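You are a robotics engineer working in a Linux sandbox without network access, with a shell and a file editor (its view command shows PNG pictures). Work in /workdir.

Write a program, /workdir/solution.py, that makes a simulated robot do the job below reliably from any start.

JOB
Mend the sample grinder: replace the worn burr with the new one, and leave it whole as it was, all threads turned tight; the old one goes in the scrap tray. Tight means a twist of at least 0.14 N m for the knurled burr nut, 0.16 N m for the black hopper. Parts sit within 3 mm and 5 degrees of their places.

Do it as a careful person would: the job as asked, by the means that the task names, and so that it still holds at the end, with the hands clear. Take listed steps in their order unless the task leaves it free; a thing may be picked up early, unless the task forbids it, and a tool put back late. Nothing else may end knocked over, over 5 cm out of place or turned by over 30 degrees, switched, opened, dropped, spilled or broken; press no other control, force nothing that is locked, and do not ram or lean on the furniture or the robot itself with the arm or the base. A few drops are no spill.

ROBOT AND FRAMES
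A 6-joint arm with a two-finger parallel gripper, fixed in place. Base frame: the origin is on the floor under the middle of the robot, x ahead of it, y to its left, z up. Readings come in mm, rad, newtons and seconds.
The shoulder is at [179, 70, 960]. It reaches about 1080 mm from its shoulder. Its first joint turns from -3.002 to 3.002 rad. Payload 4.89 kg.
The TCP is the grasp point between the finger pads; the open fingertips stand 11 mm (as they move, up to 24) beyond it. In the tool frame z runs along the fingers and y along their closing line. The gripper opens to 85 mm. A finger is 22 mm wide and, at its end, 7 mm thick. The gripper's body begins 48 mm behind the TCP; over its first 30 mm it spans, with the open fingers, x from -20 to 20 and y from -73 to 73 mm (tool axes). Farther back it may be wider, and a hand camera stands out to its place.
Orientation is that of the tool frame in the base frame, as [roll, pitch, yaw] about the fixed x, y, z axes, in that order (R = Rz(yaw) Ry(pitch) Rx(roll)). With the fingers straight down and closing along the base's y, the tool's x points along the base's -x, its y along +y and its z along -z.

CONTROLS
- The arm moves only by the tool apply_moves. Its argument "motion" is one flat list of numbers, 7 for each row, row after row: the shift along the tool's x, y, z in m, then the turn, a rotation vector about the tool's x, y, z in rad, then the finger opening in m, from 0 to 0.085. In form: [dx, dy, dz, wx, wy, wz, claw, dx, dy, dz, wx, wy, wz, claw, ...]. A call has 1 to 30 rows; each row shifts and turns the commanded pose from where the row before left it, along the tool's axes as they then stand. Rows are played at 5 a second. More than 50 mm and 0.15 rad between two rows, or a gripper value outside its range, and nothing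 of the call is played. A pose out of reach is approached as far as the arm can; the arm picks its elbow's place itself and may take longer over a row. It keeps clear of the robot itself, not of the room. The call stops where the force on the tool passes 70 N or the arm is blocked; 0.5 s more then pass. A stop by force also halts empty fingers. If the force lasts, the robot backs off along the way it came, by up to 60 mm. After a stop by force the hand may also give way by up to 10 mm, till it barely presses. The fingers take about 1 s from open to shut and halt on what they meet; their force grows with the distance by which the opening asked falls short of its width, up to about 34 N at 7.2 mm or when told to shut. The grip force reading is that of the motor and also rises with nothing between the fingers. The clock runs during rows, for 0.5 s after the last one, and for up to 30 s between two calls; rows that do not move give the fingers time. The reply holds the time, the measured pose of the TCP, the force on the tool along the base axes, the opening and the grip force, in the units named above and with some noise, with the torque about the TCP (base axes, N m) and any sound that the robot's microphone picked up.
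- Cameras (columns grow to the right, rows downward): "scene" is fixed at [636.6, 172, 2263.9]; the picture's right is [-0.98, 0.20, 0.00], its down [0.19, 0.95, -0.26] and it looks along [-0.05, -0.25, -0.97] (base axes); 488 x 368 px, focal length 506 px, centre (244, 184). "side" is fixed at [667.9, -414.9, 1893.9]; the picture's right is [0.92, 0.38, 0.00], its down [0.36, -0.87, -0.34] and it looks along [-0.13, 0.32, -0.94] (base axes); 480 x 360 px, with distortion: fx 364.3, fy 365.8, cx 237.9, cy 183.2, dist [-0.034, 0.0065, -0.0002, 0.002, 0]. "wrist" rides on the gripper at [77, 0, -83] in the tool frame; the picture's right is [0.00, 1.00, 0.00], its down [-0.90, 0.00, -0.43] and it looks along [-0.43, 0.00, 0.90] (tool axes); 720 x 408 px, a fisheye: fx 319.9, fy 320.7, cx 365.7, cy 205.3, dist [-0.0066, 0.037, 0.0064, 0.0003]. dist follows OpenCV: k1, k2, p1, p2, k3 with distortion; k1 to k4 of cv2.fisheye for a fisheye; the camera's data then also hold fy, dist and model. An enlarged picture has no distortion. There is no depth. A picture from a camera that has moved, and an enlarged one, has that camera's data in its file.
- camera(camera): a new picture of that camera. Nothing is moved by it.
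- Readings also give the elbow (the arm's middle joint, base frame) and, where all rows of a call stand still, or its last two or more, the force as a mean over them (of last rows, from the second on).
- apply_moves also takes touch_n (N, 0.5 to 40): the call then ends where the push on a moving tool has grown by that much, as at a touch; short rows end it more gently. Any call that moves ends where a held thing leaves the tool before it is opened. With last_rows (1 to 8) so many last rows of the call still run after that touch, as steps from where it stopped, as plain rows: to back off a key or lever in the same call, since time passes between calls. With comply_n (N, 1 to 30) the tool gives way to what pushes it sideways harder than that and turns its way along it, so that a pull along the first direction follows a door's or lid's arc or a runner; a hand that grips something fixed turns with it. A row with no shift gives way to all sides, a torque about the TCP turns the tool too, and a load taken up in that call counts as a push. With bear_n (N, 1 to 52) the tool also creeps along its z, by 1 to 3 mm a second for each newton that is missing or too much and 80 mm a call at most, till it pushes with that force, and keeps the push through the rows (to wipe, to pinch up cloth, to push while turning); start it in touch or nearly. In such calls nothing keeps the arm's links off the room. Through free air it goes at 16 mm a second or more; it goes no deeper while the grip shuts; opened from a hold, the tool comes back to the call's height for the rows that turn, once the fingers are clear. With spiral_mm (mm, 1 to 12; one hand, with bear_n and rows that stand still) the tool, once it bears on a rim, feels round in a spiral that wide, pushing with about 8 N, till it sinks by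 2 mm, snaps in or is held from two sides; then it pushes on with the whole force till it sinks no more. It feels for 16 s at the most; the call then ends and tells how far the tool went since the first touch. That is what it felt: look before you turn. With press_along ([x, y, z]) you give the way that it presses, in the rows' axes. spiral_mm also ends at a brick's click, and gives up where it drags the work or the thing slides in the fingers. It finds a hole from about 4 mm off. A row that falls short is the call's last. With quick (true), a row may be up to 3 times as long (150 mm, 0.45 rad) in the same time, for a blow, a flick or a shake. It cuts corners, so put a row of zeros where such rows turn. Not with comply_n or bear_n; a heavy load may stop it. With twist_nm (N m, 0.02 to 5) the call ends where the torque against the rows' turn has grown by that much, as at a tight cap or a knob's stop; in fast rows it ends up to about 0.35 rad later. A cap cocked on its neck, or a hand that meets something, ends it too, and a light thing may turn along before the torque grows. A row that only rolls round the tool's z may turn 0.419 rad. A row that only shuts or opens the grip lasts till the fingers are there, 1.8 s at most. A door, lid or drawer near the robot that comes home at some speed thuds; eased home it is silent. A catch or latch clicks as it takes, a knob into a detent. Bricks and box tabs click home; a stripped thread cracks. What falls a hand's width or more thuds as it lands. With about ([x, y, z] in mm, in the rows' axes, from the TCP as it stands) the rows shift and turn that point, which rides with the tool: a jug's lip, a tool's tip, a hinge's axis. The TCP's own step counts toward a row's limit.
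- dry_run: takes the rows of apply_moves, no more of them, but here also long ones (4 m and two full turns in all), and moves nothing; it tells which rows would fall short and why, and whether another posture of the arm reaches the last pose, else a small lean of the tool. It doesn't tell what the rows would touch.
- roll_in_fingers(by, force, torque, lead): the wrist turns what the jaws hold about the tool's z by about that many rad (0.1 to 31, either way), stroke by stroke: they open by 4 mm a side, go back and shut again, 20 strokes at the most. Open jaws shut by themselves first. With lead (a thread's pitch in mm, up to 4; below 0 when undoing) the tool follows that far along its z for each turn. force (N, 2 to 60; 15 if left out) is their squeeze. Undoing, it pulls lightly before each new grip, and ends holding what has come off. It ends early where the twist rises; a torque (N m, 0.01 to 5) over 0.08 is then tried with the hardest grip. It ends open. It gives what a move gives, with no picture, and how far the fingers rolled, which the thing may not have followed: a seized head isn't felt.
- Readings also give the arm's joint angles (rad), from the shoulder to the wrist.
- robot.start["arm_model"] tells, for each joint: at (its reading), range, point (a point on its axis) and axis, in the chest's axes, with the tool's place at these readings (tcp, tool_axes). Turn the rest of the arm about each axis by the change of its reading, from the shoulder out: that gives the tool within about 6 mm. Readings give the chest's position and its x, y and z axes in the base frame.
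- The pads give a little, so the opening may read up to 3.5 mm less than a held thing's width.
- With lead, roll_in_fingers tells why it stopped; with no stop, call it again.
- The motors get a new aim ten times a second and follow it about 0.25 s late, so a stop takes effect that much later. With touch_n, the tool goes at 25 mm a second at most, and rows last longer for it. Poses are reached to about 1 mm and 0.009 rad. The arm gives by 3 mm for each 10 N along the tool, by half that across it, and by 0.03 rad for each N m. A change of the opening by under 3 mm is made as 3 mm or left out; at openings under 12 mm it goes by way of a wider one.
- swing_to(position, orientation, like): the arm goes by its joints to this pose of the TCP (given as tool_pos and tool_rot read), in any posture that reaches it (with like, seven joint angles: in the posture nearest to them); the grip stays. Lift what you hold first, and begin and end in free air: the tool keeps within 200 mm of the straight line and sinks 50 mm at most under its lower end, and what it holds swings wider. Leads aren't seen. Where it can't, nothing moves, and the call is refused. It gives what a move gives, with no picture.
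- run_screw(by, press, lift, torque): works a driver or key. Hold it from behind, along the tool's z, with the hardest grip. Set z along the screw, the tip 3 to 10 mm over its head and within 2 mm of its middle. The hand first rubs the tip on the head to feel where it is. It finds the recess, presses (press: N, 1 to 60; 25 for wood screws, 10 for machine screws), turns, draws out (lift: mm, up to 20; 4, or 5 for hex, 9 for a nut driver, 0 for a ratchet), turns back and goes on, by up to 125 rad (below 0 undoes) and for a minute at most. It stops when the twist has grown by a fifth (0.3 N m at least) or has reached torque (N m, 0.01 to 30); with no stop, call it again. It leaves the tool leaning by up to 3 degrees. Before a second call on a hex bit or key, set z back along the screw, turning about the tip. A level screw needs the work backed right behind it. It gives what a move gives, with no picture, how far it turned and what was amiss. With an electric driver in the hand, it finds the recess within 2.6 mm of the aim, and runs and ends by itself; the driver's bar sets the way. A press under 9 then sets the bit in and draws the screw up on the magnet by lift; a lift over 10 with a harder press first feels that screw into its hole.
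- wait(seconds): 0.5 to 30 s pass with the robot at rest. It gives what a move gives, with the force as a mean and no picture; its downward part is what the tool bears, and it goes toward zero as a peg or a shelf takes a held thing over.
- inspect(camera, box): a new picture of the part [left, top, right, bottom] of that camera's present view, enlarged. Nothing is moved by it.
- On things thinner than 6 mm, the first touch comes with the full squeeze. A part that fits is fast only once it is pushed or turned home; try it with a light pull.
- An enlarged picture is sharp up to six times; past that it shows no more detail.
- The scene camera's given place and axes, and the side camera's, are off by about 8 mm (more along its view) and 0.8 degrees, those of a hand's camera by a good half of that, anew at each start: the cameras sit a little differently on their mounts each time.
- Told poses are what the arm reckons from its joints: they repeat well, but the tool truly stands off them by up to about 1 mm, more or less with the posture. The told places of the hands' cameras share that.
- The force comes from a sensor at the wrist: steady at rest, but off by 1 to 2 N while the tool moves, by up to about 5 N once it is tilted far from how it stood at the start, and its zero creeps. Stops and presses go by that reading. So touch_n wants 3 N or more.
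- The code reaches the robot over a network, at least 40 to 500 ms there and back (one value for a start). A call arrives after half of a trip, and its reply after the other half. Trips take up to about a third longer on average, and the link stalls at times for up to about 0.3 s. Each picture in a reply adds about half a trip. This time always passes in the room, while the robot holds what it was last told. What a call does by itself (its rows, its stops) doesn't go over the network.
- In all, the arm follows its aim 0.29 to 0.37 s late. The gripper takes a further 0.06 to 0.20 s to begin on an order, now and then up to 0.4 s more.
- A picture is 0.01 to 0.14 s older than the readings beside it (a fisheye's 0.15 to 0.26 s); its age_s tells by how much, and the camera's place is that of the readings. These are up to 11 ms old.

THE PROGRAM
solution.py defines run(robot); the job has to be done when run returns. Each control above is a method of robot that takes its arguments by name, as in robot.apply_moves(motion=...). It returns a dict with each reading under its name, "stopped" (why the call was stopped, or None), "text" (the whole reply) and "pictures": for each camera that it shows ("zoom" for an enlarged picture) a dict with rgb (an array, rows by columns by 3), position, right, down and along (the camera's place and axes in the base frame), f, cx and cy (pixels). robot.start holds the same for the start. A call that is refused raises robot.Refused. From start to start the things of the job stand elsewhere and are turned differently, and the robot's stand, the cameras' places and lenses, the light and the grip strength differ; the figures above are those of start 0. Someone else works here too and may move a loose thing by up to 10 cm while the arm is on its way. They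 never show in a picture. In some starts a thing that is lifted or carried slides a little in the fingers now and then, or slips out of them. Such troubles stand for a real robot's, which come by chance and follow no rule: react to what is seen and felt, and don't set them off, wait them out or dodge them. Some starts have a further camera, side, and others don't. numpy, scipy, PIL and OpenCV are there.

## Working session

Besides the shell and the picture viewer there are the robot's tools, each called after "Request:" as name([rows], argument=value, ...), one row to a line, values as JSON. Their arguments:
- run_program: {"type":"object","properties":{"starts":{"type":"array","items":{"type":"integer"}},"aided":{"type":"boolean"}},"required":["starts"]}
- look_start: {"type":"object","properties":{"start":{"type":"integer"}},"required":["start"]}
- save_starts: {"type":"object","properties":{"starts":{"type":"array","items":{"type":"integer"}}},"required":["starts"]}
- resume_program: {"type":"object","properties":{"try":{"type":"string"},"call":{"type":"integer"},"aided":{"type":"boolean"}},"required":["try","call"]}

Start 0 reads:
t: 0.0
tool_pos: [334.0, -198.7, 1281.2]
tool_rot: [-3.141, 0.004, 3.14]
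contact_force: [0.0, 0.0, 0.0]
ft_torque: [0.0, 0.0, 0.0]
opening: 85.3
grip_force: 0.1
joint angles: [-1.037, -0.351, 0.0, 1.491, 1.141, 1.567, -1.035]
elbow: [-8.1, 129.1, 1359.1]
chest position: [0.2, -0.0, 960.0]
chest axes: [[1.0, 0.0, 0.0], [0.0, 1.0, 0.0], [0.0, 0.0, 1.0]]
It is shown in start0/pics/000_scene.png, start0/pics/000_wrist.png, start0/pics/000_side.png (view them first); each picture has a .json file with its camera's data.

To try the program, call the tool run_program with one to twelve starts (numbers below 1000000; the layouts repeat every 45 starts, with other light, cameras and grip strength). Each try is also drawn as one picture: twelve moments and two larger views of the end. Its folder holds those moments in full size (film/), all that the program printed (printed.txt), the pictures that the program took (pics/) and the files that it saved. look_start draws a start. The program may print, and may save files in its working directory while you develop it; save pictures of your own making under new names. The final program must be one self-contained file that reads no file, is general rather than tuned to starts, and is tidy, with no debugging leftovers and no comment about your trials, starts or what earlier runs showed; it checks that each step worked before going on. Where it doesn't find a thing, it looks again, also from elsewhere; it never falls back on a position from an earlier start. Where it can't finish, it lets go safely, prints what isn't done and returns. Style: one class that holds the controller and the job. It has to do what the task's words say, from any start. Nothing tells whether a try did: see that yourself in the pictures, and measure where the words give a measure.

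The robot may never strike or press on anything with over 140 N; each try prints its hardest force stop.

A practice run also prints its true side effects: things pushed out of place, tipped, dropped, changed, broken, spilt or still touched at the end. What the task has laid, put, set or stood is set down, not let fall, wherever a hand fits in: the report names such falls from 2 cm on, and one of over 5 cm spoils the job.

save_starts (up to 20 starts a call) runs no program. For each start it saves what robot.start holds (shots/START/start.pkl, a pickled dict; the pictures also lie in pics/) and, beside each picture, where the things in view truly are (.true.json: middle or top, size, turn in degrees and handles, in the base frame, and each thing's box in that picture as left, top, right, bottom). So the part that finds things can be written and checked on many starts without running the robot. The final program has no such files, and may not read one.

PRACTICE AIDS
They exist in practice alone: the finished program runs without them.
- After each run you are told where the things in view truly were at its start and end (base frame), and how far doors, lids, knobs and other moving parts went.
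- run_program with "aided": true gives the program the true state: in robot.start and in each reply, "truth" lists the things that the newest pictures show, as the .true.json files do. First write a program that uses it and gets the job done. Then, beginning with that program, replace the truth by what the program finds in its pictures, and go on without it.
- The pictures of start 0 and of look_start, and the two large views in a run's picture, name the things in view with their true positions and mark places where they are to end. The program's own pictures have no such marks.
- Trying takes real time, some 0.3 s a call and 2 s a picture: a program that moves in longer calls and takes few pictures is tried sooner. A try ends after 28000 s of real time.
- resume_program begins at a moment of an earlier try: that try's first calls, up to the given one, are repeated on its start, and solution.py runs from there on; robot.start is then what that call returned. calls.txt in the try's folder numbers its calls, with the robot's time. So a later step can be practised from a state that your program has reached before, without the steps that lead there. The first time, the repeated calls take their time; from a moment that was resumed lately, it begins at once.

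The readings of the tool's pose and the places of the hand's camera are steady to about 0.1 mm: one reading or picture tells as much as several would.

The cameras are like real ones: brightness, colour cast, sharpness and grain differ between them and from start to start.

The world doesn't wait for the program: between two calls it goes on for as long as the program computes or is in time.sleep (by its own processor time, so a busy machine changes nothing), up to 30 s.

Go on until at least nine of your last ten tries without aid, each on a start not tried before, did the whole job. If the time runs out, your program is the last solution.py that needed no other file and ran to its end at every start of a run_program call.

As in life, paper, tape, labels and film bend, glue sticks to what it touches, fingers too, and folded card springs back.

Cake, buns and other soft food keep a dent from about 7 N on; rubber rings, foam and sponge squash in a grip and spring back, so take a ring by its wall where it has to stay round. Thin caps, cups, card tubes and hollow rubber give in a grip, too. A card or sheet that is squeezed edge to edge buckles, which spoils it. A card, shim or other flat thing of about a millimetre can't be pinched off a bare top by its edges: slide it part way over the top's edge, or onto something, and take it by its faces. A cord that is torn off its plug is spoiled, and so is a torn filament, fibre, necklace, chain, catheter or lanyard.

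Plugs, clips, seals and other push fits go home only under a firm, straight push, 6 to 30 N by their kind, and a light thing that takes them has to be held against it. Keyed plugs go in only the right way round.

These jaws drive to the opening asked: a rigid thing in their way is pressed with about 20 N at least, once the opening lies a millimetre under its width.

```bash
cd /workdir; ls -laR . | head -50; cat start0/pics/*.json; nproc; free -g; python3 -c "import cv2, scipy, numpy; print(cv2.__version__, scipy.__version__, numpy.__version__)"
```

```text
.:
total 16
drwxr-xr-x  4 agent agent 4096 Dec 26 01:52 .
drwxr-xr-x 22 root  root  4096 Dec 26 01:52 ..
drwxr-xr-x  2 agent agent 4096 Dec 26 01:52 pics
drwxr-xr-x  3 agent agent 4096 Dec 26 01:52 start0

./pics:
total 8
drwxr-xr-x 2 agent agent 4096 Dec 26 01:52 .
drwxr-xr-x 4 agent agent 4096 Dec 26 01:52 ..

./start0:
total 12
drwxr-xr-x 3 agent agent 4096 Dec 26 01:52 .
drwxr-xr-x 4 agent agent 4096 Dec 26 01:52 ..
drwxr-xr-x 2 agent agent 4096 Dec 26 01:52 pics

./start0/pics:
total 964
drwxr-xr-x 2 agent agent   4096 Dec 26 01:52 .
drwxr-xr-x 3 agent agent   4096 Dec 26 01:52 ..
-rw-r--r-- 1 agent agent    195 Jan  1  1970 000_scene.json
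-rw-r--r-- 1 agent agent 274118 Jan  1  1970 000_scene.png
-rw-r--r-- 1 agent agent    273 Jan  1  1970 000_side.json
-rw-r--r-- 1 agent agent 273522 Jan  1  1970 000_side.png
-rw-r--r-- 1 agent agent    270 Jan  1  1970 000_wrist.json
-rw-r--r-- 1 agent agent 413936 Jan  1  1970 000_wrist.png
{"position": [636.6, 172.0, 2263.9], "right": [-0.9794, 0.2017, 0.0], "down": [0.1949, 0.9461, -0.2586], "along": [-0.0522, -0.2533, -0.966], "f": 505.5, "cx": 244.0, "cy": 184.0, "age_s": 0.085}{"position": [667.9, -414.9, 1893.9], "right": [0.9234, 0.3838, 0.0], "down": [0.3605, -0.8674, -0.3431], "along": [-0.1317, 0.3168, -0.9393], "f": 364.3, "cx": 237.9, "cy": 183.2, "fy": 365.8, "dist": [-0.034, 0.0065, -0.0002, 0.002, 0], "model": "radial", "age_s": 0.065}{"position": [257.2, -198.3, 1363.8], "right": [0.0018, 1.0, 0.0007], "down": [0.9014, -0.0019, 0.4329], "along": [0.4329, -0.0001, -0.9014], "f": 319.9, "cx": 365.7, "cy": 205.3, "fy": 320.7, "dist": [-0.0066, 0.037, 0.0064, 0.0003], "model": "fisheye", "age_s": 0.257}2
               total        used        free      shared  buff/cache   available
Mem:               3           0           3           0           0           3
Swap:              0           0           0
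4.12.0 1.16.1 2.3.5
```

View /workdir/start0/pics/000_scene.png

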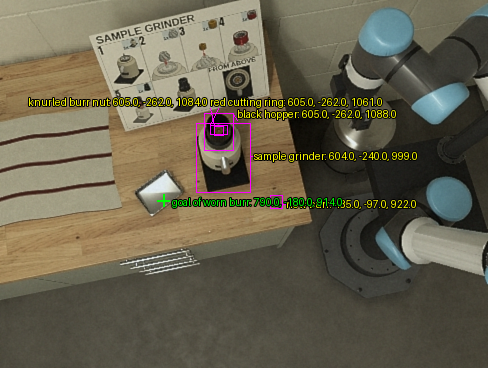

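View /workdir/start0/pics/000_wrist.png

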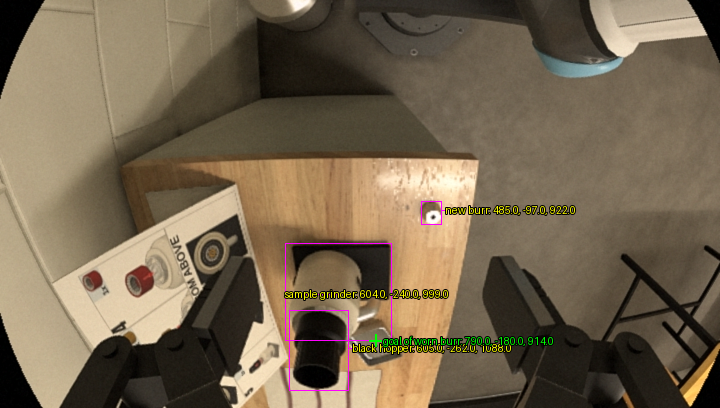

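View /workdir/start0/pics/000_side.png

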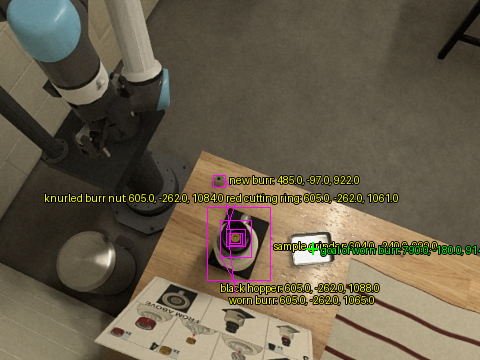

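Request:
save_starts(starts=[0,1,2,3,4,5,6,7,8,9,10,11,12,13,14,15,16,17,18,19])

```text
shots/0: start.pkl, pics/000_scene.true.json, pics/000_wrist.true.json, pics/000_side.true.json
shots/1: start.pkl, pics/000_scene.true.json, pics/000_wrist.true.json, pics/000_side.true.json
shots/2: start.pkl, pics/000_scene.true.json, pics/000_wrist.true.json, pics/000_side.true.json
shots/3: start.pkl, pics/000_scene.true.json, pics/000_wrist.true.json, pics/000_side.true.json
shots/4: start.pkl, pics/000_scene.true.json, pics/000_wrist.true.json, pics/000_side.true.json
shots/5: start.pkl, pics/000_scene.true.json, pics/000_wrist.true.json, pics/000_side.true.json
shots/6: start.pkl, pics/000_scene.true.json, pics/000_wrist.true.json, pics/000_side.true.json
shots/7: start.pkl, pics/000_scene.true.json, pics/000_wrist.true.json, pics/000_side.true.json
shots/8: start.pkl, pics/000_scene.true.json, pics/000_wrist.true.json, pics/000_side.true.json
shots/9: start.pkl, pics/000_scene.true.json, pics/000_wrist.true.json, pics/000_side.true.json
shots/10: start.pkl, pics/000_scene.true.json, pics/000_wrist.true.json, pics/000_side.true.json
shots/11: start.pkl, pics/000_scene.true.json, pics/000_wrist.true.json, pics/000_side.true.json
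shots/12: start.pkl, pics/000_scene.true.json, pics/000_wrist.true.json, pics/000_side.true.json
shots/13: start.pkl, pics/000_scene.true.json, pics/000_wrist.true.json, pics/000_side.true.json
shots/14: start.pkl, pics/000_scene.true.json, pics/000_wrist.true.json, pics/000_side.true.json
shots/15: start.pkl, pics/000_scene.true.json, pics/000_wrist.true.json, pics/000_side.true.json
shots/16: start.pkl, pics/000_scene.true.json, pics/000_wrist.true.json, pics/000_side.true.json
shots/17: start.pkl, pics/000_scene.true.json, pics/000_wrist.true.json, pics/000_side.true.json
shots/18: start.pkl, pics/000_scene.true.json, pics/000_wrist.true.json, pics/000_side.true.json
shots/19: start.pkl, pics/000_scene.true.json, pics/000_wrist.true.json, pics/000_side.true.json
```

```bash
cd /workdir; ls -R shots | head -40; cat shots/0/pics/*.true.json 2>/dev/null | head -100; ls pics | head
```

```text
shots:
0
1
10
11
12
13
14
15
16
17
18
19
2
3
4
5
6
7
8
9

shots/0:
pics
start.pkl

shots/0/pics:
000_scene.json
000_scene.png
000_scene.true.json
000_side.json
000_side.png
000_side.true.json
000_wrist.json
000_wrist.png
000_wrist.true.json

shots/1:
pics
start.pkl
{"time_s": 0.0, "things": [{"name": "sample grinder", "centre": [604.0, -240.0, 999.0], "size": [120.0, 165.0, 178.0], "yaw": -179.0, "tilt": 0, "foot_top_z": [910.0, 1088.0], "box": [196, 123, 250, 192]}, {"name": "new burr", "centre": [485.0, -97.0, 922.0], "size": [34.0, 32.0, 24.0], "yaw": -167.0, "tilt": 0, "foot_top_z": [910.0, 934.0], "box": [270, 195, 282, 208]}, {"name": "red cutting ring", "centre": [605.0, -262.0, 1061.0], "size": [52.0, 52.0, 32.0], "yaw": -179.0, "tilt": 0, "foot_top_z": [1045.0, 1077.0], "box": [210, 125, 227, 134]}, {"name": "knurled burr nut", "centre": [605.0, -262.0, 1084.0], "size": [21.0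, 20.0, 15.0], "yaw": -179.0, "tilt": 0, "foot_top_z": [1077.0, 1092.0], "box": [214, 126, 223, 135]}, {"name": "black hopper", "centre": [605.0, -262.0, 1088.0], "size": [71.0, 71.0, 85.0], "yaw": -179.0, "tilt": 0, "foot_top_z": [1046.0, 1131.0], "box": [204, 113, 233, 150]}, {"name": "worn burr", "centre": [605.0, -262.0, 1065.0], "size": [34.0, 32.0, 24.0], "yaw": -179.0, "tilt": 0, "foot_top_z": [1053.0, 1077.0]}, {"name": "scrap", "top": [790.0, -180.0, 914.0], "size": [104.0, 79.0], "yaw": -153.0}]}{"time_s": 0.0, "things": [{"name": "sample grinder", "centre": [604.0, -240.0, 999.0], "size": [120.0, 165.0, 178.0], "yaw": -179.0, "tilt": 0, "foot_top_z": [910.0, 1088.0], "box": [207, 207, 270, 280]}, {"name": "new burr", "centre": [485.0, -97.0, 922.0], "size": [34.0, 32.0, 24.0], "yaw": -167.0, "tilt": 0, "foot_top_z": [910.0, 934.0], "box": [213, 175, 225, 187]}, {"name": "red cutting ring", "centre": [605.0, -262.0, 1061.0], "size": [52.0, 52.0, 32.0], "yaw": -179.0, "tilt": 0, "foot_top_z": [1045.0, 1077.0], "box": [226, 229, 245, 246]}, {"name": "knurled burr nut", "centre": [605.0, -262.0, 1084.0], "size": [21.0, 20.0, 15.0], "yaw": -179.0, "tilt": 0, "foot_top_z": [1077.0, 1092.0], "box": [230, 233, 240, 243]}, {"name": "black hopper", "centre": [605.0, -262.0, 1088.0], "size": [71.0, 71.0, 85.0], "yaw": -179.0, "tilt": 0, "foot_top_z": [1046.0, 1131.0], "box": [220, 220, 251, 257]}, {"name": "worn burr", "centre": [605.0, -262.0, 1065.0], "size": [34.0, 32.0, 24.0], "yaw": -179.0, "tilt": 0, "foot_top_z": [1053.0, 1077.0], "box": [229, 233, 242, 245]}, {"name": "scrap", "top": [790.0, -180.0, 914.0], "size": [104.0, 79.0], "yaw": -153.0}]}{"time_s": 0.0, "things": [{"name": "sample grinder", "centre": [604.0, -240.0, 999.0], "size": [120.0, 165.0, 178.0],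 "yaw": -179.0, "tilt": 0, "foot_top_z": [910.0, 1088.0], "box": [285, 243, 391, 340]}, {"name": "new burr", "centre": [485.0, -97.0, 922.0], "size": [34.0, 32.0, 24.0], "yaw": -167.0, "tilt": 0, "foot_top_z": [910.0, 934.0], "box": [421, 201, 441, 224]}, {"name": "red cutting ring", "centre": [605.0, -262.0, 1061.0], "size": [52.0, 52.0, 32.0], "yaw": -179.0, "tilt": 0, "foot_top_z": [1045.0, 1077.0]}, {"name": "knurled burr nut", "centre": [605.0, -262.0, 1084.0], "size": [21.0, 20.0, 15.0], "yaw": -179.0, "tilt": 0, "foot_top_z": [1077.0, 1092.0]}, {"name": "black hopper", "centre": [605.0, -262.0, 1088.0], "size": [71.0, 71.0, 85.0], "yaw": -179.0, "tilt": 0, "foot_top_z": [1046.0, 1131.0], "box": [289, 310, 348, 390]}, {"name": "worn burr", "centre": [605.0, -262.0, 1065.0], "size": [34.0, 32.0, 24.0], "yaw": -179.0, "tilt": 0, "foot_top_z": [1053.0, 1077.0]}, {"name": "scrap", "top": [790.0, -180.0, 914.0], "size": [104.0, 79.0], "yaw": -153.0}]}
```

```bash
cd /workdir; cat > show_true.py <<'E'
import json,pickle,glob,sys
for s in sorted(int(x.split('/')[1]) for x in glob.glob('shots/*')):
    st=pickle.load(open(f'shots/{s}/start.pkl','rb'))
    T={}
    for f in glob.glob(f'shots/{s}/pics/*.true.json'):
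        for t in json.load(open(f))['things']: T[t['name']]=t
    print(s, 'tool',st['tool_pos'],st['tool_rot'], list(st['pictures']), 'chest', st.get('chest_position') or st.get('chest position'))
    for n,t in T.items():
        print('    ',n,t.get('centre') or t.get('top'),t['size'],t['yaw'],t.get('foot_top_z'))
E
python3 show_true.py; python3 - <<'E'
import pickle
st=pickle.load(open('/workdir/shots/0/start.pkl','rb'))
for k,v in st.items():
    if k!='pictures': print(k,repr(v))
for k,v in st['pictures'].items(): print(k,{a:(b if a!='rgb' else b.shape) for a,b in v.items()})
E
```

```text
0 tool [334.0, -198.7, 1281.2] [-3.141, 0.004, 3.14] ['scene', 'wrist', 'side'] chest [0.2, -0.0, 960.0]
     sample grinder [604.0, -240.0, 999.0] [120.0, 165.0, 178.0] -179.0 [910.0, 1088.0]
     new burr [485.0, -97.0, 922.0] [34.0, 32.0, 24.0] -167.0 [910.0, 934.0]
     red cutting ring [605.0, -262.0, 1061.0] [52.0, 52.0, 32.0] -179.0 [1045.0, 1077.0]
     knurled burr nut [605.0, -262.0, 1084.0] [21.0, 20.0, 15.0] -179.0 [1077.0, 1092.0]
     black hopper [605.0, -262.0, 1088.0] [71.0, 71.0, 85.0] -179.0 [1046.0, 1131.0]
     worn burr [605.0, -262.0, 1065.0] [34.0, 32.0, 24.0] -179.0 [1053.0, 1077.0]
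     scrap [790.0, -180.0, 914.0] [104.0, 79.0] -153.0 None
1 tool [256.9, -400.4, 1323.9] [-3.141, 0.002, 3.141] ['scene', 'wrist', 'side'] chest [0.1, -0.0, 959.9]
     sample grinder [658.0, -380.0, 999.0] [120.0, 165.0, 178.0] -180.0 [910.0, 1088.0]
     new burr [550.0, -195.0, 922.0] [34.0, 32.0, 24.0] -132.0 [910.0, 934.0]
     red cutting ring [658.0, -402.0, 1061.0] [52.0, 52.0, 32.0] -180.0 [1045.0, 1077.0]
     knurled burr nut [658.0, -402.0, 1084.0] [21.0, 20.0, 15.0] -180.0 [1077.0, 1092.0]
     black hopper [658.0, -402.0, 1088.0] [71.0, 71.0, 85.0] -180.0 [1046.0, 1131.0]
     worn burr [658.0, -402.0, 1065.0] [34.0, 32.0, 24.0] -180.0 [1053.0, 1077.0]
     scrap [757.0, -221.0, 914.0] [104.0, 79.0] -164.0 None
2 tool [357.7, -261.3, 1316.1] [-3.141, 0.0, 3.141] ['scene', 'wrist', 'side'] chest [-0.1, -0.0, 959.9]
     sample grinder [671.0, -225.0, 999.0] [120.0, 165.0, 178.0] 177.0 [910.0, 1088.0]
     new burr [558.0, -88.0, 922.0] [34.0, 32.0, 24.0] -146.0 [910.0, 934.0]
     red cutting ring [670.0, -247.0, 1061.0] [52.0, 52.0, 32.0] 177.0 [1045.0, 1077.0]
     knurled burr nut [670.0, -247.0, 1084.0] [21.0, 20.0, 15.0] 177.0 [1077.0, 1092.0]
     black hopper [670.0, -247.0, 1088.0] [71.0, 71.0, 85.0] 177.0 [1046.0, 1131.0]
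     scrap [900.0, -234.0, 914.0] [104.0, 79.0] -162.0 None
3 tool [424.2, -366.3, 1264.5] [3.142, 0.0, -3.142] ['scene', 'wrist', 'side'] chest [0.1, -0.2, 960.0]
     sample grinder [563.0, -220.0, 999.0] [120.0, 165.0, 178.0] -166.0 [910.0, 1088.0]
     new burr [438.0, -292.0, 922.0] [34.0, 32.0, 24.0] 66.0 [910.0, 934.0]
     red cutting ring [568.0, -242.0, 1061.0] [52.0, 52.0, 32.0] -166.0 [1045.0, 1077.0]
     knurled burr nut [568.0, -242.0, 1084.0] [21.0, 20.0, 15.0] -166.0 [1077.0, 1092.0]
     black hopper [568.0, -242.0, 1088.0] [71.0, 71.0, 85.0] -166.0 [1046.0, 1131.0]
     worn burr [568.0, -242.0, 1065.0] [34.0, 32.0, 24.0] -166.0 [1053.0, 1077.0]
     scrap [731.0, -112.0, 914.0] [104.0, 79.0] -179.0 None
     grinder leaflet [604.0, -437.0, 1043.0] [420.0, 193.0, 265.0] -177.0 [910.0, 1175.0]
4 tool [328.1, -342.5, 1315.8] [3.14, 0.0, 3.141] ['scene', 'wrist', 'side'] chest [-0.0, 0.1, 959.9]
     sample grinder [741.0, -339.0, 999.0] [120.0, 165.0, 178.0] 162.0 [910.0, 1088.0]
     new burr [575.0, -129.0, 922.0] [34.0, 32.0, 24.0] -115.0 [910.0, 934.0]
     red cutting ring [734.0, -361.0, 1061.0] [52.0, 52.0, 32.0] 162.0 [1045.0, 1077.0]
     knurled burr nut [734.0, -361.0, 1084.0] [21.0, 20.0, 15.0] 162.0 [1077.0, 1092.0]
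     black hopper [734.0, -361.0, 1088.0] [71.0, 71.0, 85.0] 162.0 [1046.0, 1131.0]
     worn burr [734.0, -361.0, 1065.0] [34.0, 32.0, 24.0] 162.0 [1053.0, 1077.0]
     scrap [925.0, -235.0, 914.0] [104.0, 79.0] -179.0 None
5 tool [312.1, -229.4, 1329.8] [-3.14, 0.0, 3.14] ['scene', 'wrist', 'side'] chest [-0.2, 0.0, 959.9]
     sample grinder [700.0, -309.0, 999.0] [120.0, 165.0, 178.0] 173.0 [910.0, 1088.0]
     new burr [538.0, -330.0, 922.0] [34.0, 32.0, 24.0] -41.0 [910.0, 934.0]
     red cutting ring [697.0, -332.0, 1061.0] [52.0, 52.0, 32.0] 173.0 [1045.0, 1077.0]
     knurled burr nut [697.0, -332.0, 1084.0] [21.0, 20.0, 15.0] 173.0 [1077.0, 1092.0]
     black hopper [697.0, -332.0, 1088.0] [71.0, 71.0, 85.0] 173.0 [1046.0, 1131.0]
     worn burr [697.0, -332.0, 1065.0] [34.0, 32.0, 24.0] 173.0 [1053.0, 1077.0]
     scrap [854.0, -300.0, 914.0] [104.0, 79.0] 173.0 None
6 tool [465.7, 90.0, 1245.7] [-3.142, 0.0, -3.141] ['scene', 'wrist', 'side'] chest [0.2, -0.1, 960.0]
     sample grinder [630.0, -262.0, 999.0] [120.0, 165.0, 178.0] -136.0 [910.0, 1088.0]
     new burr [644.0, -75.0, 922.0] [34.0, 32.0, 24.0] -118.0 [910.0, 934.0]
     red cutting ring [646.0, -278.0, 1061.0] [52.0, 52.0, 32.0] -136.0 [1045.0, 1077.0]
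     knurled burr nut [646.0, -278.0, 1084.0] [21.0, 20.0, 15.0] -136.0 [1077.0, 1092.0]
     black hopper [646.0, -278.0, 1088.0] [71.0, 71.0, 85.0] -136.0 [1046.0, 1131.0]
     worn burr [646.0, -278.0, 1065.0] [34.0, 32.0, 24.0] -136.0 [1053.0, 1077.0]
     scrap [866.0, -239.0, 914.0] [104.0, 79.0] 155.0 None
7 tool [375.4, -98.4, 1303.8] [-3.142, 0.0, 3.141] ['scene', 'wrist', 'side'] chest [0.1, 0.2, 960.0]
     sample grinder [650.0, -340.0, 999.0] [120.0, 165.0, 178.0] 177.0 [910.0, 1088.0]
     new burr [648.0, -166.0, 922.0] [34.0, 32.0, 24.0] -175.0 [910.0, 934.0]
     red cutting ring [649.0, -363.0, 1061.0] [52.0, 52.0, 32.0] 177.0 [1045.0, 1077.0]
     knurled burr nut [649.0, -363.0, 1084.0] [21.0, 20.0, 15.0] 177.0 [1077.0, 1092.0]
     black hopper [649.0, -363.0, 1088.0] [71.0, 71.0, 85.0] 177.0 [1046.0, 1131.0]
     scrap [759.0, -165.0, 914.0] [104.0, 79.0] -150.0 None
8 tool [310.7, -232.0, 1340.8] [-3.142, 0.0, 3.141] ['scene', 'wrist', 'side'] chest [-0.0, -0.0, 960.2]
     sample grinder [579.0, -315.0, 999.0] [120.0, 165.0, 178.0] 149.0 [910.0, 1088.0]
     new burr [447.0, -169.0, 922.0] [34.0, 32.0, 24.0] -106.0 [910.0, 934.0]
     red cutting ring [568.0, -334.0, 1061.0] [52.0, 52.0, 32.0] 149.0 [1045.0, 1077.0]
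     knurled burr nut [568.0, -334.0, 1084.0] [21.0, 20.0, 15.0] 149.0 [1077.0, 1092.0]
     black hopper [568.0, -334.0, 1088.0] [71.0, 71.0, 85.0] 149.0 [1046.0, 1131.0]
     worn burr [568.0, -334.0, 1065.0] [34.0, 32.0, 24.0] 149.0 [1053.0, 1077.0]
     scrap [813.0, -286.0, 914.0] [104.0, 79.0] 159.0 None
9 tool [350.9, -166.3, 1284.3] [3.142, 0.0, 3.139] ['scene', 'wrist', 'side'] chest [-0.1, 0.0, 960.1]
     sample grinder [782.0, -317.0, 999.0] [120.0, 165.0, 178.0] -174.0 [910.0, 1088.0]
     new burr [454.0, -386.0, 922.0] [34.0, 32.0, 24.0] 140.0 [910.0, 934.0]
     red cutting ring [785.0, -339.0, 1061.0] [52.0, 52.0, 32.0] -174.0 [1045.0, 1077.0]
     knurled burr nut [785.0, -339.0, 1084.0] [21.0, 20.0, 15.0] -174.0 [1077.0, 1092.0]
     black hopper [785.0, -339.0, 1088.0] [71.0, 71.0, 85.0] -174.0 [1046.0, 1131.0]
     worn burr [785.0, -339.0, 1065.0] [34.0, 32.0, 24.0] -174.0 [1053.0, 1077.0]
     scrap [602.0, -249.0, 914.0] [104.0, 79.0] 150.0 None
10 tool [224.5, -316.4, 1347.8] [3.14, 0.0, 3.141] ['scene', 'wrist', 'side'] chest [-0.1, -0.0, 959.9]
     sample grinder [749.0, -298.0, 999.0] [120.0, 165.0, 178.0] 177.0 [910.0, 1088.0]
     new burr [627.0, -246.0, 922.0] [34.0, 32.0, 24.0] 57.0 [910.0, 934.0]
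     red cutting ring [748.0, -321.0, 1061.0] [52.0, 52.0, 32.0] 177.0 [1045.0, 1077.0]
     knurled burr nut [748.0, -321.0, 1084.0] [21.0, 20.0, 15.0] 177.0 [1077.0, 1092.0]
     black hopper [748.0, -321.0, 1088.0] [71.0, 71.0, 85.0] 177.0 [1046.0, 1131.0]
     worn burr [748.0, -321.0, 1065.0] [34.0, 32.0, 24.0] 177.0 [1053.0, 1077.0]
     scrap [907.0, -341.0, 914.0] [104.0, 79.0] -172.0 None
11 tool [362.3, 139.2, 1328.5] [3.14, 0.003, 3.14] ['scene', 'wrist', 'side'] chest [0.1, -0.2, 960.0]
     sample grinder [775.0, -230.0, 999.0] [120.0, 165.0, 178.0] 162.0 [910.0, 1088.0]
     new burr [657.0, -141.0, 922.0] [34.0, 32.0, 24.0] 82.0 [910.0, 934.0]
     red cutting ring [768.0, -252.0, 1061.0] [52.0, 52.0, 32.0] 162.0 [1045.0, 1077.0]
     knurled burr nut [768.0, -252.0, 1084.0] [21.0, 20.0, 15.0] 162.0 [1077.0, 1092.0]
     black hopper [768.0, -252.0, 1088.0] [71.0, 71.0, 85.0] 162.0 [1046.0, 1131.0]
     scrap [951.0, -163.0, 914.0] [104.0, 79.0] 178.0 None
12 tool [185.3, -436.8, 1224.7] [-3.14, 0.002, -3.141] ['scene', 'wrist', 'side'] chest [0.3, -0.1, 960.1]
     sample grinder [597.0, -367.0, 999.0] [120.0, 165.0, 178.0] -179.0 [910.0, 1088.0]
     new burr [504.0, -265.0, 922.0] [34.0, 32.0, 24.0] -96.0 [910.0, 934.0]
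     red cutting ring [598.0, -389.0, 1061.0] [52.0, 52.0, 32.0] -179.0 [1045.0, 1077.0]
     knurled burr nut [598.0, -389.0, 1084.0] [21.0, 20.0, 15.0] -179.0 [1077.0, 1092.0]
     black hopper [598.0, -389.0, 1088.0] [71.0, 71.0, 85.0] -179.0 [1046.0, 1131.0]
     scrap [775.0, -256.0, 914.0] [104.0, 79.0] 173.0 None
13 tool [206.7, -387.5, 1323.1] [3.142, 0.0, -3.142] ['scene', 'wrist', 'side'] chest [-0.1, -0.2, 960.0]
     sample grinder [646.0, -284.0, 999.0] [120.0, 165.0, 178.0] -166.0 [910.0, 1088.0]
     new burr [531.0, -222.0, 922.0] [34.0, 32.0, 24.0] 106.0 [910.0, 934.0]
     red cutting ring [651.0, -306.0, 1061.0] [52.0, 52.0, 32.0] -166.0 [1045.0, 1077.0]
     knurled burr nut [651.0, -306.0, 1084.0] [21.0, 20.0, 15.0] -166.0 [1077.0, 1092.0]
     black hopper [651.0, -306.0, 1088.0] [71.0, 71.0, 85.0] -166.0 [1046.0, 1131.0]
     worn burr [651.0, -306.0, 1065.0] [34.0, 32.0, 24.0] -166.0 [1053.0, 1077.0]
     scrap [824.0, -273.0, 914.0] [104.0, 79.0] -174.0 None
14 tool [349.2, -370.5, 1276.3] [3.141, 0.0, -3.142] ['scene', 'wrist', 'side'] chest [-0.1, -0.1, 960.1]
     sample grinder [464.0, -253.0, 999.0] [120.0, 165.0, 178.0] -178.0 [910.0, 1088.0]
     new burr [679.0, -103.0, 922.0] [34.0, 32.0, 24.0] 166.0 [910.0, 934.0]
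     red cutting ring [465.0, -276.0, 1061.0] [52.0, 52.0, 32.0] -178.0 [1045.0, 1077.0]
     knurled burr nut [465.0, -275.0, 1084.0] [21.0, 20.0, 15.0] -178.0 [1077.0, 1092.0]
     black hopper [465.0, -275.0, 1088.0] [71.0, 71.0, 85.0] -178.0 [1046.0, 1131.0]
     worn burr [465.0, -276.0, 1065.0] [34.0, 32.0, 24.0] -178.0 [1053.0, 1077.0]
     scrap [592.0, -152.0, 914.0] [104.0, 79.0] 93.0 None
     grinder leaflet [604.0, -500.0, 1043.0] [420.0, 193.0, 265.0] -174.0 [910.0, 1175.0]
15 tool [450.5, 40.5, 1283.7] [3.14, -0.002, -3.142] ['scene', 'wrist', 'side'] chest [-0.0, -0.1, 959.8]
     sample grinder [774.0, -298.0, 999.0] [120.0, 165.0, 178.0] 179.0 [910.0, 1088.0]
     new burr [648.0, -104.0, 922.0] [34.0, 32.0, 24.0] 122.0 [910.0, 934.0]
     red cutting ring [774.0, -321.0, 1061.0] [52.0, 52.0, 32.0] 179.0 [1045.0, 1077.0]
     knurled burr nut [774.0, -321.0, 1084.0] [21.0, 20.0, 15.0] 179.0 [1077.0, 1092.0]
     black hopper [774.0, -321.0, 1088.0] [71.0, 71.0, 85.0] 179.0 [1046.0, 1131.0]
     worn burr [774.0, -321.0, 1065.0] [34.0, 32.0, 24.0] 179.0 [1053.0, 1077.0]
     scrap [756.0, -106.0, 914.0] [104.0, 79.0] -172.0 None
16 tool [474.1, -16.5, 1282.8] [-3.141, 0.002, -3.141] ['scene', 'wrist', 'side'] chest [-0.0, 0.1, 959.9]
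     sample grinder [536.0, -300.0, 999.0] [120.0, 165.0, 178.0] 171.0 [910.0, 1088.0]
     new burr [458.0, -159.0, 922.0] [34.0, 32.0, 24.0] -133.0 [910.0, 934.0]
     red cutting ring [532.0, -322.0, 1061.0] [52.0, 52.0, 32.0] 171.0 [1045.0, 1077.0]
     knurled burr nut [532.0, -322.0, 1084.0] [21.0, 20.0, 15.0] 171.0 [1077.0, 1092.0]
     black hopper [532.0, -322.0, 1088.0] [71.0, 71.0, 85.0] 171.0 [1046.0, 1131.0]
     scrap [697.0, -181.0, 914.0] [104.0, 79.0] 176.0 None
17 tool [171.6, -442.3, 1224.7] [-3.138, 0.002, -3.142] ['scene', 'wrist', 'side'] chest [0.0, -0.1, 959.9]
     sample grinder [637.0, -320.0, 999.0] [120.0, 165.0, 178.0] 158.0 [910.0, 1088.0]
     new burr [737.0, -148.0, 922.0] [34.0, 32.0, 24.0] 81.0 [910.0, 934.0]
     red cutting ring [629.0, -341.0, 1061.0] [52.0, 52.0, 32.0] 158.0 [1045.0, 1077.0]
     knurled burr nut [629.0, -341.0, 1084.0] [21.0, 20.0, 15.0] 158.0 [1077.0, 1092.0]
     black hopper [629.0, -341.0, 1088.0] [71.0, 71.0, 85.0] 158.0 [1046.0, 1131.0]
     worn burr [629.0, -341.0, 1065.0] [34.0, 32.0, 24.0] 158.0 [1053.0, 1077.0]
     scrap [828.0, -260.0, 914.0] [104.0, 79.0] -151.0 None
18 tool [365.2, -131.9, 1317.1] [-3.14, 0.0, 3.141] ['scene', 'wrist', 'side'] chest [0.0, -0.0, 960.0]
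     sample grinder [658.0, -249.0, 999.0] [120.0, 165.0, 178.0] -179.0 [910.0, 1088.0]
     new burr [654.0, -79.0, 922.0] [34.0, 32.0, 24.0] -89.0 [910.0, 934.0]
     red cutting ring [658.0, -272.0, 1061.0] [52.0, 52.0, 32.0] -179.0 [1045.0, 1077.0]
     knurled burr nut [658.0, -272.0, 1084.0] [21.0, 20.0, 15.0] -179.0 [1077.0, 1092.0]
     black hopper [658.0, -272.0, 1088.0] [71.0, 71.0, 85.0] -179.0 [1046.0, 1131.0]
     scrap [811.0, -248.0, 914.0] [104.0, 79.0] 147.0 None
19 tool [435.3, -137.6, 1268.8] [-3.141, 0.0, -3.142] ['scene', 'wrist', 'side'] chest [0.1, 0.1, 959.9]
     sample grinder [659.0, -352.0, 999.0] [120.0, 165.0, 178.0] 171.0 [910.0, 1088.0]
     new burr [825.0, -490.0, 922.0] [34.0, 32.0, 24.0] -162.0 [910.0, 934.0]
     red cutting ring [655.0, -375.0, 1061.0] [52.0, 52.0, 32.0] 171.0 [1045.0, 1077.0]
     knurled burr nut [655.0, -375.0, 1084.0] [21.0, 20.0, 15.0] 171.0 [1077.0, 1092.0]
     black hopper [655.0, -375.0, 1088.0] [71.0, 71.0, 85.0] 171.0 [1046.0, 1131.0]
     scrap [869.0, -330.0, 914.0] [104.0, 79.0] 178.0 None
stopped None
text 't: 0.0\ntool_pos: [334.0, -198.7, 1281.2]\ntool_rot: [-3.141, 0.004, 3.14]\ncontact_force: [0.0, 0.0, 0.0]\nft_torque: [0.0, 0.0, 0.0]\nopening: 85.3\ngrip_force: 0.1\njoint angles: [-1.037, -0.351, 0.0, 1.491, 1.141, 1.567, -1.035]\nelbow: [-8.1, 129.1, 1359.1]\nchest position: [0.2, -0.0, 960.0]\nchest axes: [[1.0, 0.0, 0.0], [0.0, 1.0, 0.0], [0.0, 0.0, 1.0]]'
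t 0.0
tool_pos [334.0, -198.7, 1281.2]
tool_rot [-3.141, 0.004, 3.14]
contact_force [0.0, 0.0, 0.0]
ft_torque [0.0, 0.0, 0.0]
opening 85.3
grip_force 0.1
joint angles [-1.037, -0.351, 0.0, 1.491, 1.141, 1.567, -1.035]
elbow [-8.1, 129.1, 1359.1]
chest position [0.2, -0.0, 960.0]
chest axes [[1.0, 0.0, 0.0], [0.0, 1.0, 0.0], [0.0, 0.0, 1.0]]
arm_model {'at': [-1.03655, -0.35064, 0.0, 1.48964, 1.14075, 1.568, -1.03446], 'range': [[-2.96706, 2.96706], [-1.65806, 1.95477], [0.0, 0.0], [0.03491, 2.86234], [-1.15192, 4.76475], [-2.96706, 2.96706], [-3.05433, 3.05433]], 'point': [[60.0, 0.0, 0.0], [178.8, 70.3, 0.0], [178.8, 70.3, 0.0], [-8.3, 129.2, 399.1], [173.0, -177.2, 563.2], [282.3, -112.6, 563.2], [333.5, -198.6, 463.3]], 'axis': [[0.0, 0.0, 1.0], [0.8607, 0.5092, 0.0], [0.0, 0.0, 0.0], [0.8607, 0.5092, 0.0], [-0.8607, -0.5092, 0.0], [-0.5092, 0.8607, -0.0017], [0.0032, -0.0001, -1.0]], 'slides': [False, False, False, False, False, False, False], 'tcp': [334.0, -198.7, 321.3], 'tool_axes': [[-1.0, 0.0022, -0.0032], [0.0022, 1.0, -0.0001], [0.0032, -0.0001, -1.0]]}
scene {'position': array([ 636.6,  172. , 2263.9]), 'right': array([-0.9794,  0.2017,  0.    ]), 'down': array([ 0.1949,  0.9461, -0.2586]), 'along': array([-0.0522, -0.2533, -0.966 ]), 'f': 505.5, 'cx': 244.0, 'cy': 184.0, 'age_s': 0.085, 'rgb': (368, 488, 3)}
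wrist {'position': array([ 257.2, -198.3, 1363.8]), 'right': array([1.8e-03, 1.0e+00, 7.0e-04]), 'down': array([ 0.9014, -0.0019,  0.4329]), 'along': array([ 4.329e-01, -1.000e-04, -9.014e-01]), 'f': 319.9, 'cx': 365.7, 'cy': 205.3, 'fy': 320.7, 'dist': array([-0.0066,  0.037 ,  0.0064,  0.0003]), 'model': 'fisheye', 'age_s': 0.257, 'rgb': (408, 720, 3)}
side {'position': array([ 667.9, -414.9, 1893.9]), 'right': array([0.9234, 0.3838, 0.    ]), 'down': array([ 0.3605, -0.8674, -0.3431]), 'along': array([-0.1317,  0.3168, -0.9393]), 'f': 364.3, 'cx': 237.9, 'cy': 183.2, 'fy': 365.8, 'dist': array([-0.034 ,  0.0065, -0.0002,  0.002 ,  0.    ]), 'model': 'radial', 'age_s': 0.065, 'rgb': (360, 480, 3)}
```

```bash
cd /workdir; cat > solution.py <<'E'
import numpy as np
def run(robot):
    for cam,box in [('scene',[85,0,280,135]),('scene',[90,20,185,90]),('scene',[180,0,275,70]),('scene',[100,70,195,140]),('scene',[185,50,280,120]),('scene',[180,105,270,195]),('wrist',[50,180,300,408]),('side',[190,165,340,290])]:
        r=robot.inspect(camera=cam,box=box)
        print(r['text']); print({k:(v if k!='rgb' else v.shape) for k,v in r['pictures']['zoom'].items()})
E
python3 - <<'E'
from PIL import Image
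import numpy as np
W=488;H=368
im=Image.new('RGB',(W*4,H*3))
for i in range(12):
    im.paste(Image.open(f'/workdir/shots/{i}/pics/000_scene.png'),((i%4)*W,(i//4)*H))
im.save('/workdir/m_scene.png')
E
```

```text
(no output)
```

Request:
run_program(starts=[0])

```text
start 0: the program ran to its end; ended at 2 s after 8 calls; force stops 0; side effects: none; picture: runs/002_start0/film.png
truly, at the start (base frame, mm): sample grinder middle [604.0, -240.0, 999.0], turned -179.0 degrees; new burr middle [485.0, -97.0, 922.0], turned -167.0 degrees; red cutting ring middle [605.0, -262.0, 1061.0], turned -179.0 degrees; knurled burr nut middle [605.0, -262.0, 1084.0], turned -179.0 degrees; black hopper middle [605.0, -262.0, 1088.0], turned -179.0 degrees; worn burr middle [605.0, -262.0, 1065.0], turned -179.0 degrees; scrap top [790.0, -180.0, 914.0], turned -153.0 degrees
truly, at the end (base frame, mm): sample grinder middle [604.0, -240.0, 999.0], turned -179.0 degrees; new burr middle [485.0, -97.0, 922.0], turned -167.0 degrees; red cutting ring middle [605.0, -262.0, 1061.0], turned -179.0 degrees; knurled burr nut middle [605.0, -262.0, 1084.0], turned -179.0 degrees; black hopper middle [605.0, -262.0, 1088.0], turned -179.0 degrees; worn burr middle [605.0, -262.0, 1065.0], turned -179.0 degrees; scrap top [790.0, -180.0, 914.0], turned -153.0 degrees
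2.50 times; it has an f, cx and cy of its own
{'position': array([ 636.6,  172. , 2263.9]), 'right': array([-0.9794,  0.2017,  0.    ]), 'down': array([ 0.1949,  0.9461, -0.2586]), 'along': array([-0.0522, -0.2533, -0.966 ]), 'f': 1265.1, 'cx': 397.9, 'cy': 460.5, 'age_s': 0.061, 'rgb': (368, 488, 3)}
5.14 times; it has an f, cx and cy of its own
{'position': array([ 636.6,  172. , 2263.9]), 'right': array([-0.9794,  0.2017,  0.    ]), 'down': array([ 0.1949,  0.9461, -0.2586]), 'along': array([-0.0522, -0.2533, -0.966 ]), 'f': 2596.9, 'cx': 791.1, 'cy': 846.7, 'age_s': 0.084, 'rgb': (368, 488, 3)}
5.14 times; it has an f, cx and cy of its own
{'position': array([ 636.6,  172. , 2263.9]), 'right': array([-0.9794,  0.2017,  0.    ]), 'down': array([ 0.1949,  0.9461, -0.2586]), 'along': array([-0.0522, -0.2533, -0.966 ]), 'f': 2596.9, 'cx': 328.8, 'cy': 945.2, 'age_s': 0.096, 'rgb': (368, 488, 3)}
5.14 times; it has an f, cx and cy of its own
{'position': array([ 636.6,  172. , 2263.9]), 'right': array([-0.9794,  0.2017,  0.    ]), 'down': array([ 0.1949,  0.9461, -0.2586]), 'along': array([-0.0522, -0.2533, -0.966 ]), 'f': 2596.9, 'cx': 739.7, 'cy': 589.8, 'age_s': 0.062, 'rgb': (368, 488, 3)}
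5.14 times; it has an f, cx and cy of its own
{'position': array([ 636.6,  172. , 2263.9]), 'right': array([-0.9794,  0.2017,  0.    ]), 'down': array([ 0.1949,  0.9461, -0.2586]), 'along': array([-0.0522, -0.2533, -0.966 ]), 'f': 2596.9, 'cx': 303.1, 'cy': 692.5, 'age_s': 0.047, 'rgb': (368, 488, 3)}
4.09 times; it has an f, cx and cy of its own
{'position': array([ 636.6,  172. , 2263.9]), 'right': array([-0.9794,  0.2017,  0.    ]), 'down': array([ 0.1949,  0.9461, -0.2586]), 'along': array([-0.0522, -0.2533, -0.966 ]), 'f': 2067.1, 'cx': 321.7, 'cy': 323.0, 'age_s': 0.05, 'rgb': (368, 488, 3)}
1.53 times; it has an f, cx and cy of its own
{'position': array([ 257.2, -198.3, 1363.8]), 'right': array([1.8e-03, 1.0e+00, 8.0e-04]), 'down': array([ 0.9014, -0.002 ,  0.4329]), 'along': array([ 4.329e-01, -1.000e-04, -9.014e-01]), 'f': 489.7, 'cx': 822.0, 'cy': 124.4, 'age_s': 0.235, 'rgb': (720, 720, 3)}
2.87 times; it has an f, cx and cy of its own
{'position': array([ 667.9, -414.9, 1893.9]), 'right': array([0.9234, 0.3838, 0.    ]), 'down': array([ 0.3605, -0.8674, -0.3431]), 'along': array([-0.1317,  0.3168, -0.9393]), 'f': 1044.6, 'cx': 162.2, 'cy': 52.1, 'age_s': 0.064, 'rgb': (358, 480, 3)}
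```

View /workdir/m_scene.png

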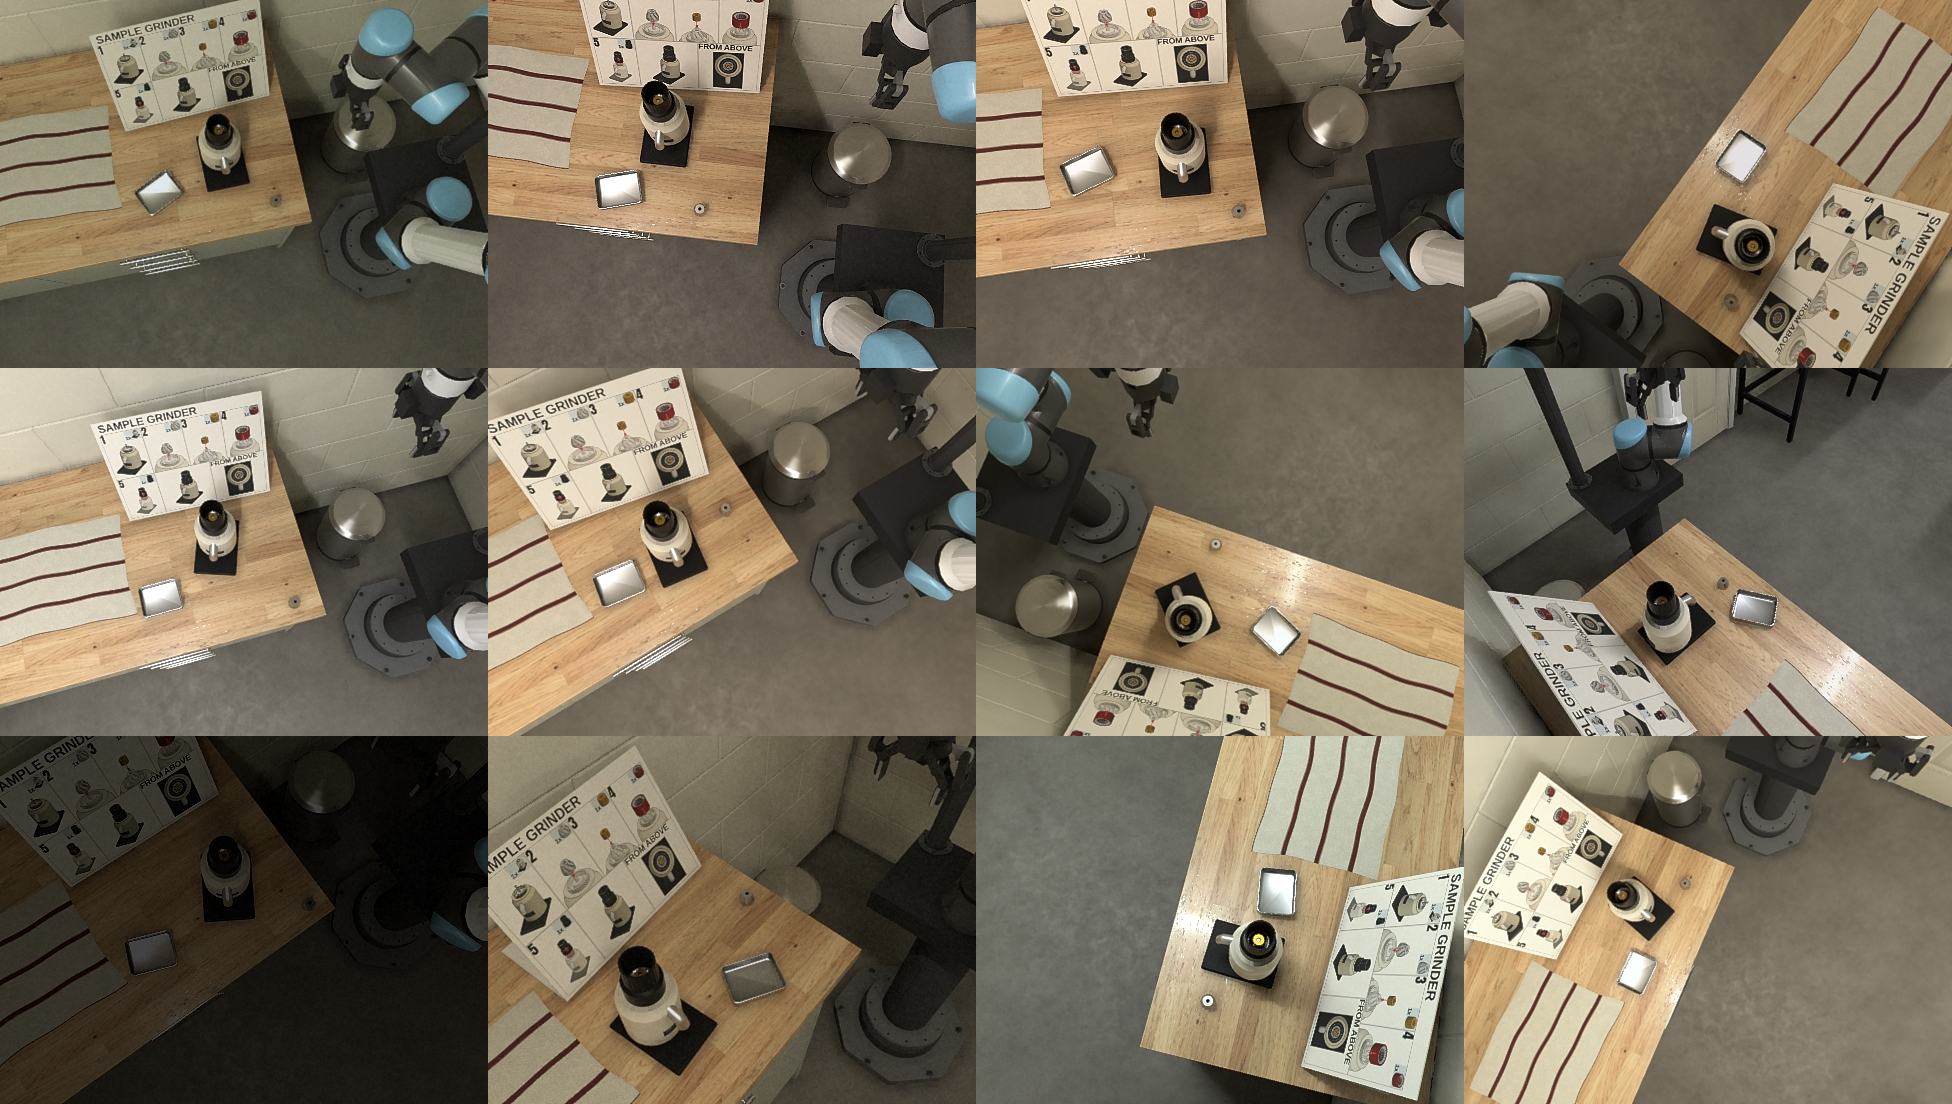

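```bash
cd /workdir; ls -R runs/002_start0; cat runs/002_start0/calls.txt; cat > mont.py <<'E'
import sys
from PIL import Image, ImageDraw
def mont(files,out,cols=3,scale=1.0,label=True):
    ims=[Image.open(f).convert('RGB') for f in files]
    ims=[i.resize((int(i.width*scale),int(i.height*scale)),Image.LANCZOS) for i in ims]
    W=max(i.width for i in ims);H=max(i.height for i in ims)
    rows=(len(ims)+cols-1)//cols
    m=Image.new('RGB',(W*cols,H*rows))
    d=ImageDraw.Draw(m)
    for k,i in enumerate(ims):
        m.paste(i,((k%cols)*W,(k//cols)*H))
        if label: d.text(((k%cols)*W+3,(k//cols)*H+3),'/'.join(files[k].split('/')[-3:]),fill=(255,255,0))
    m.save(out)
if __name__=='__main__':
    mont(sys.argv[4:],sys.argv[1],int(sys.argv[2]),float(sys.argv[3]))
E
python3 mont.py m.png 3 1.3 $(ls runs/002_start0/pics/*zoom*.png | head -6)
```

```text
runs/002_start0:
calls.txt
film
film.png
pics
printed.txt
solution.py

runs/002_start0/film:
00_0s.png
01_0s.png
02_0s.png
03_0s.png
04_0s.png
05_0s.png
06_2s.png
07_2s.png
08_2s.png
09_2s.png
10_2s.png
11_2s.png

runs/002_start0/pics:
000_scene.json
000_scene.png
000_side.json
000_side.png
000_wrist.json
000_wrist.png
001_zoom.json
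001_zoom.png
002_zoom.json
002_zoom.png
003_zoom.json
003_zoom.png
004_zoom.json
004_zoom.png
005_zoom.json
005_zoom.png
006_zoom.json
006_zoom.png
007_zoom.json
007_zoom.png
008_zoom.json
008_zoom.png
1 0.1 s inspect
2 0.4 s inspect
3 0.7 s inspect
4 1.0 s inspect
5 1.3 s inspect
6 1.6 s inspect
7 1.9 s inspect
8 2.1 s inspect
```

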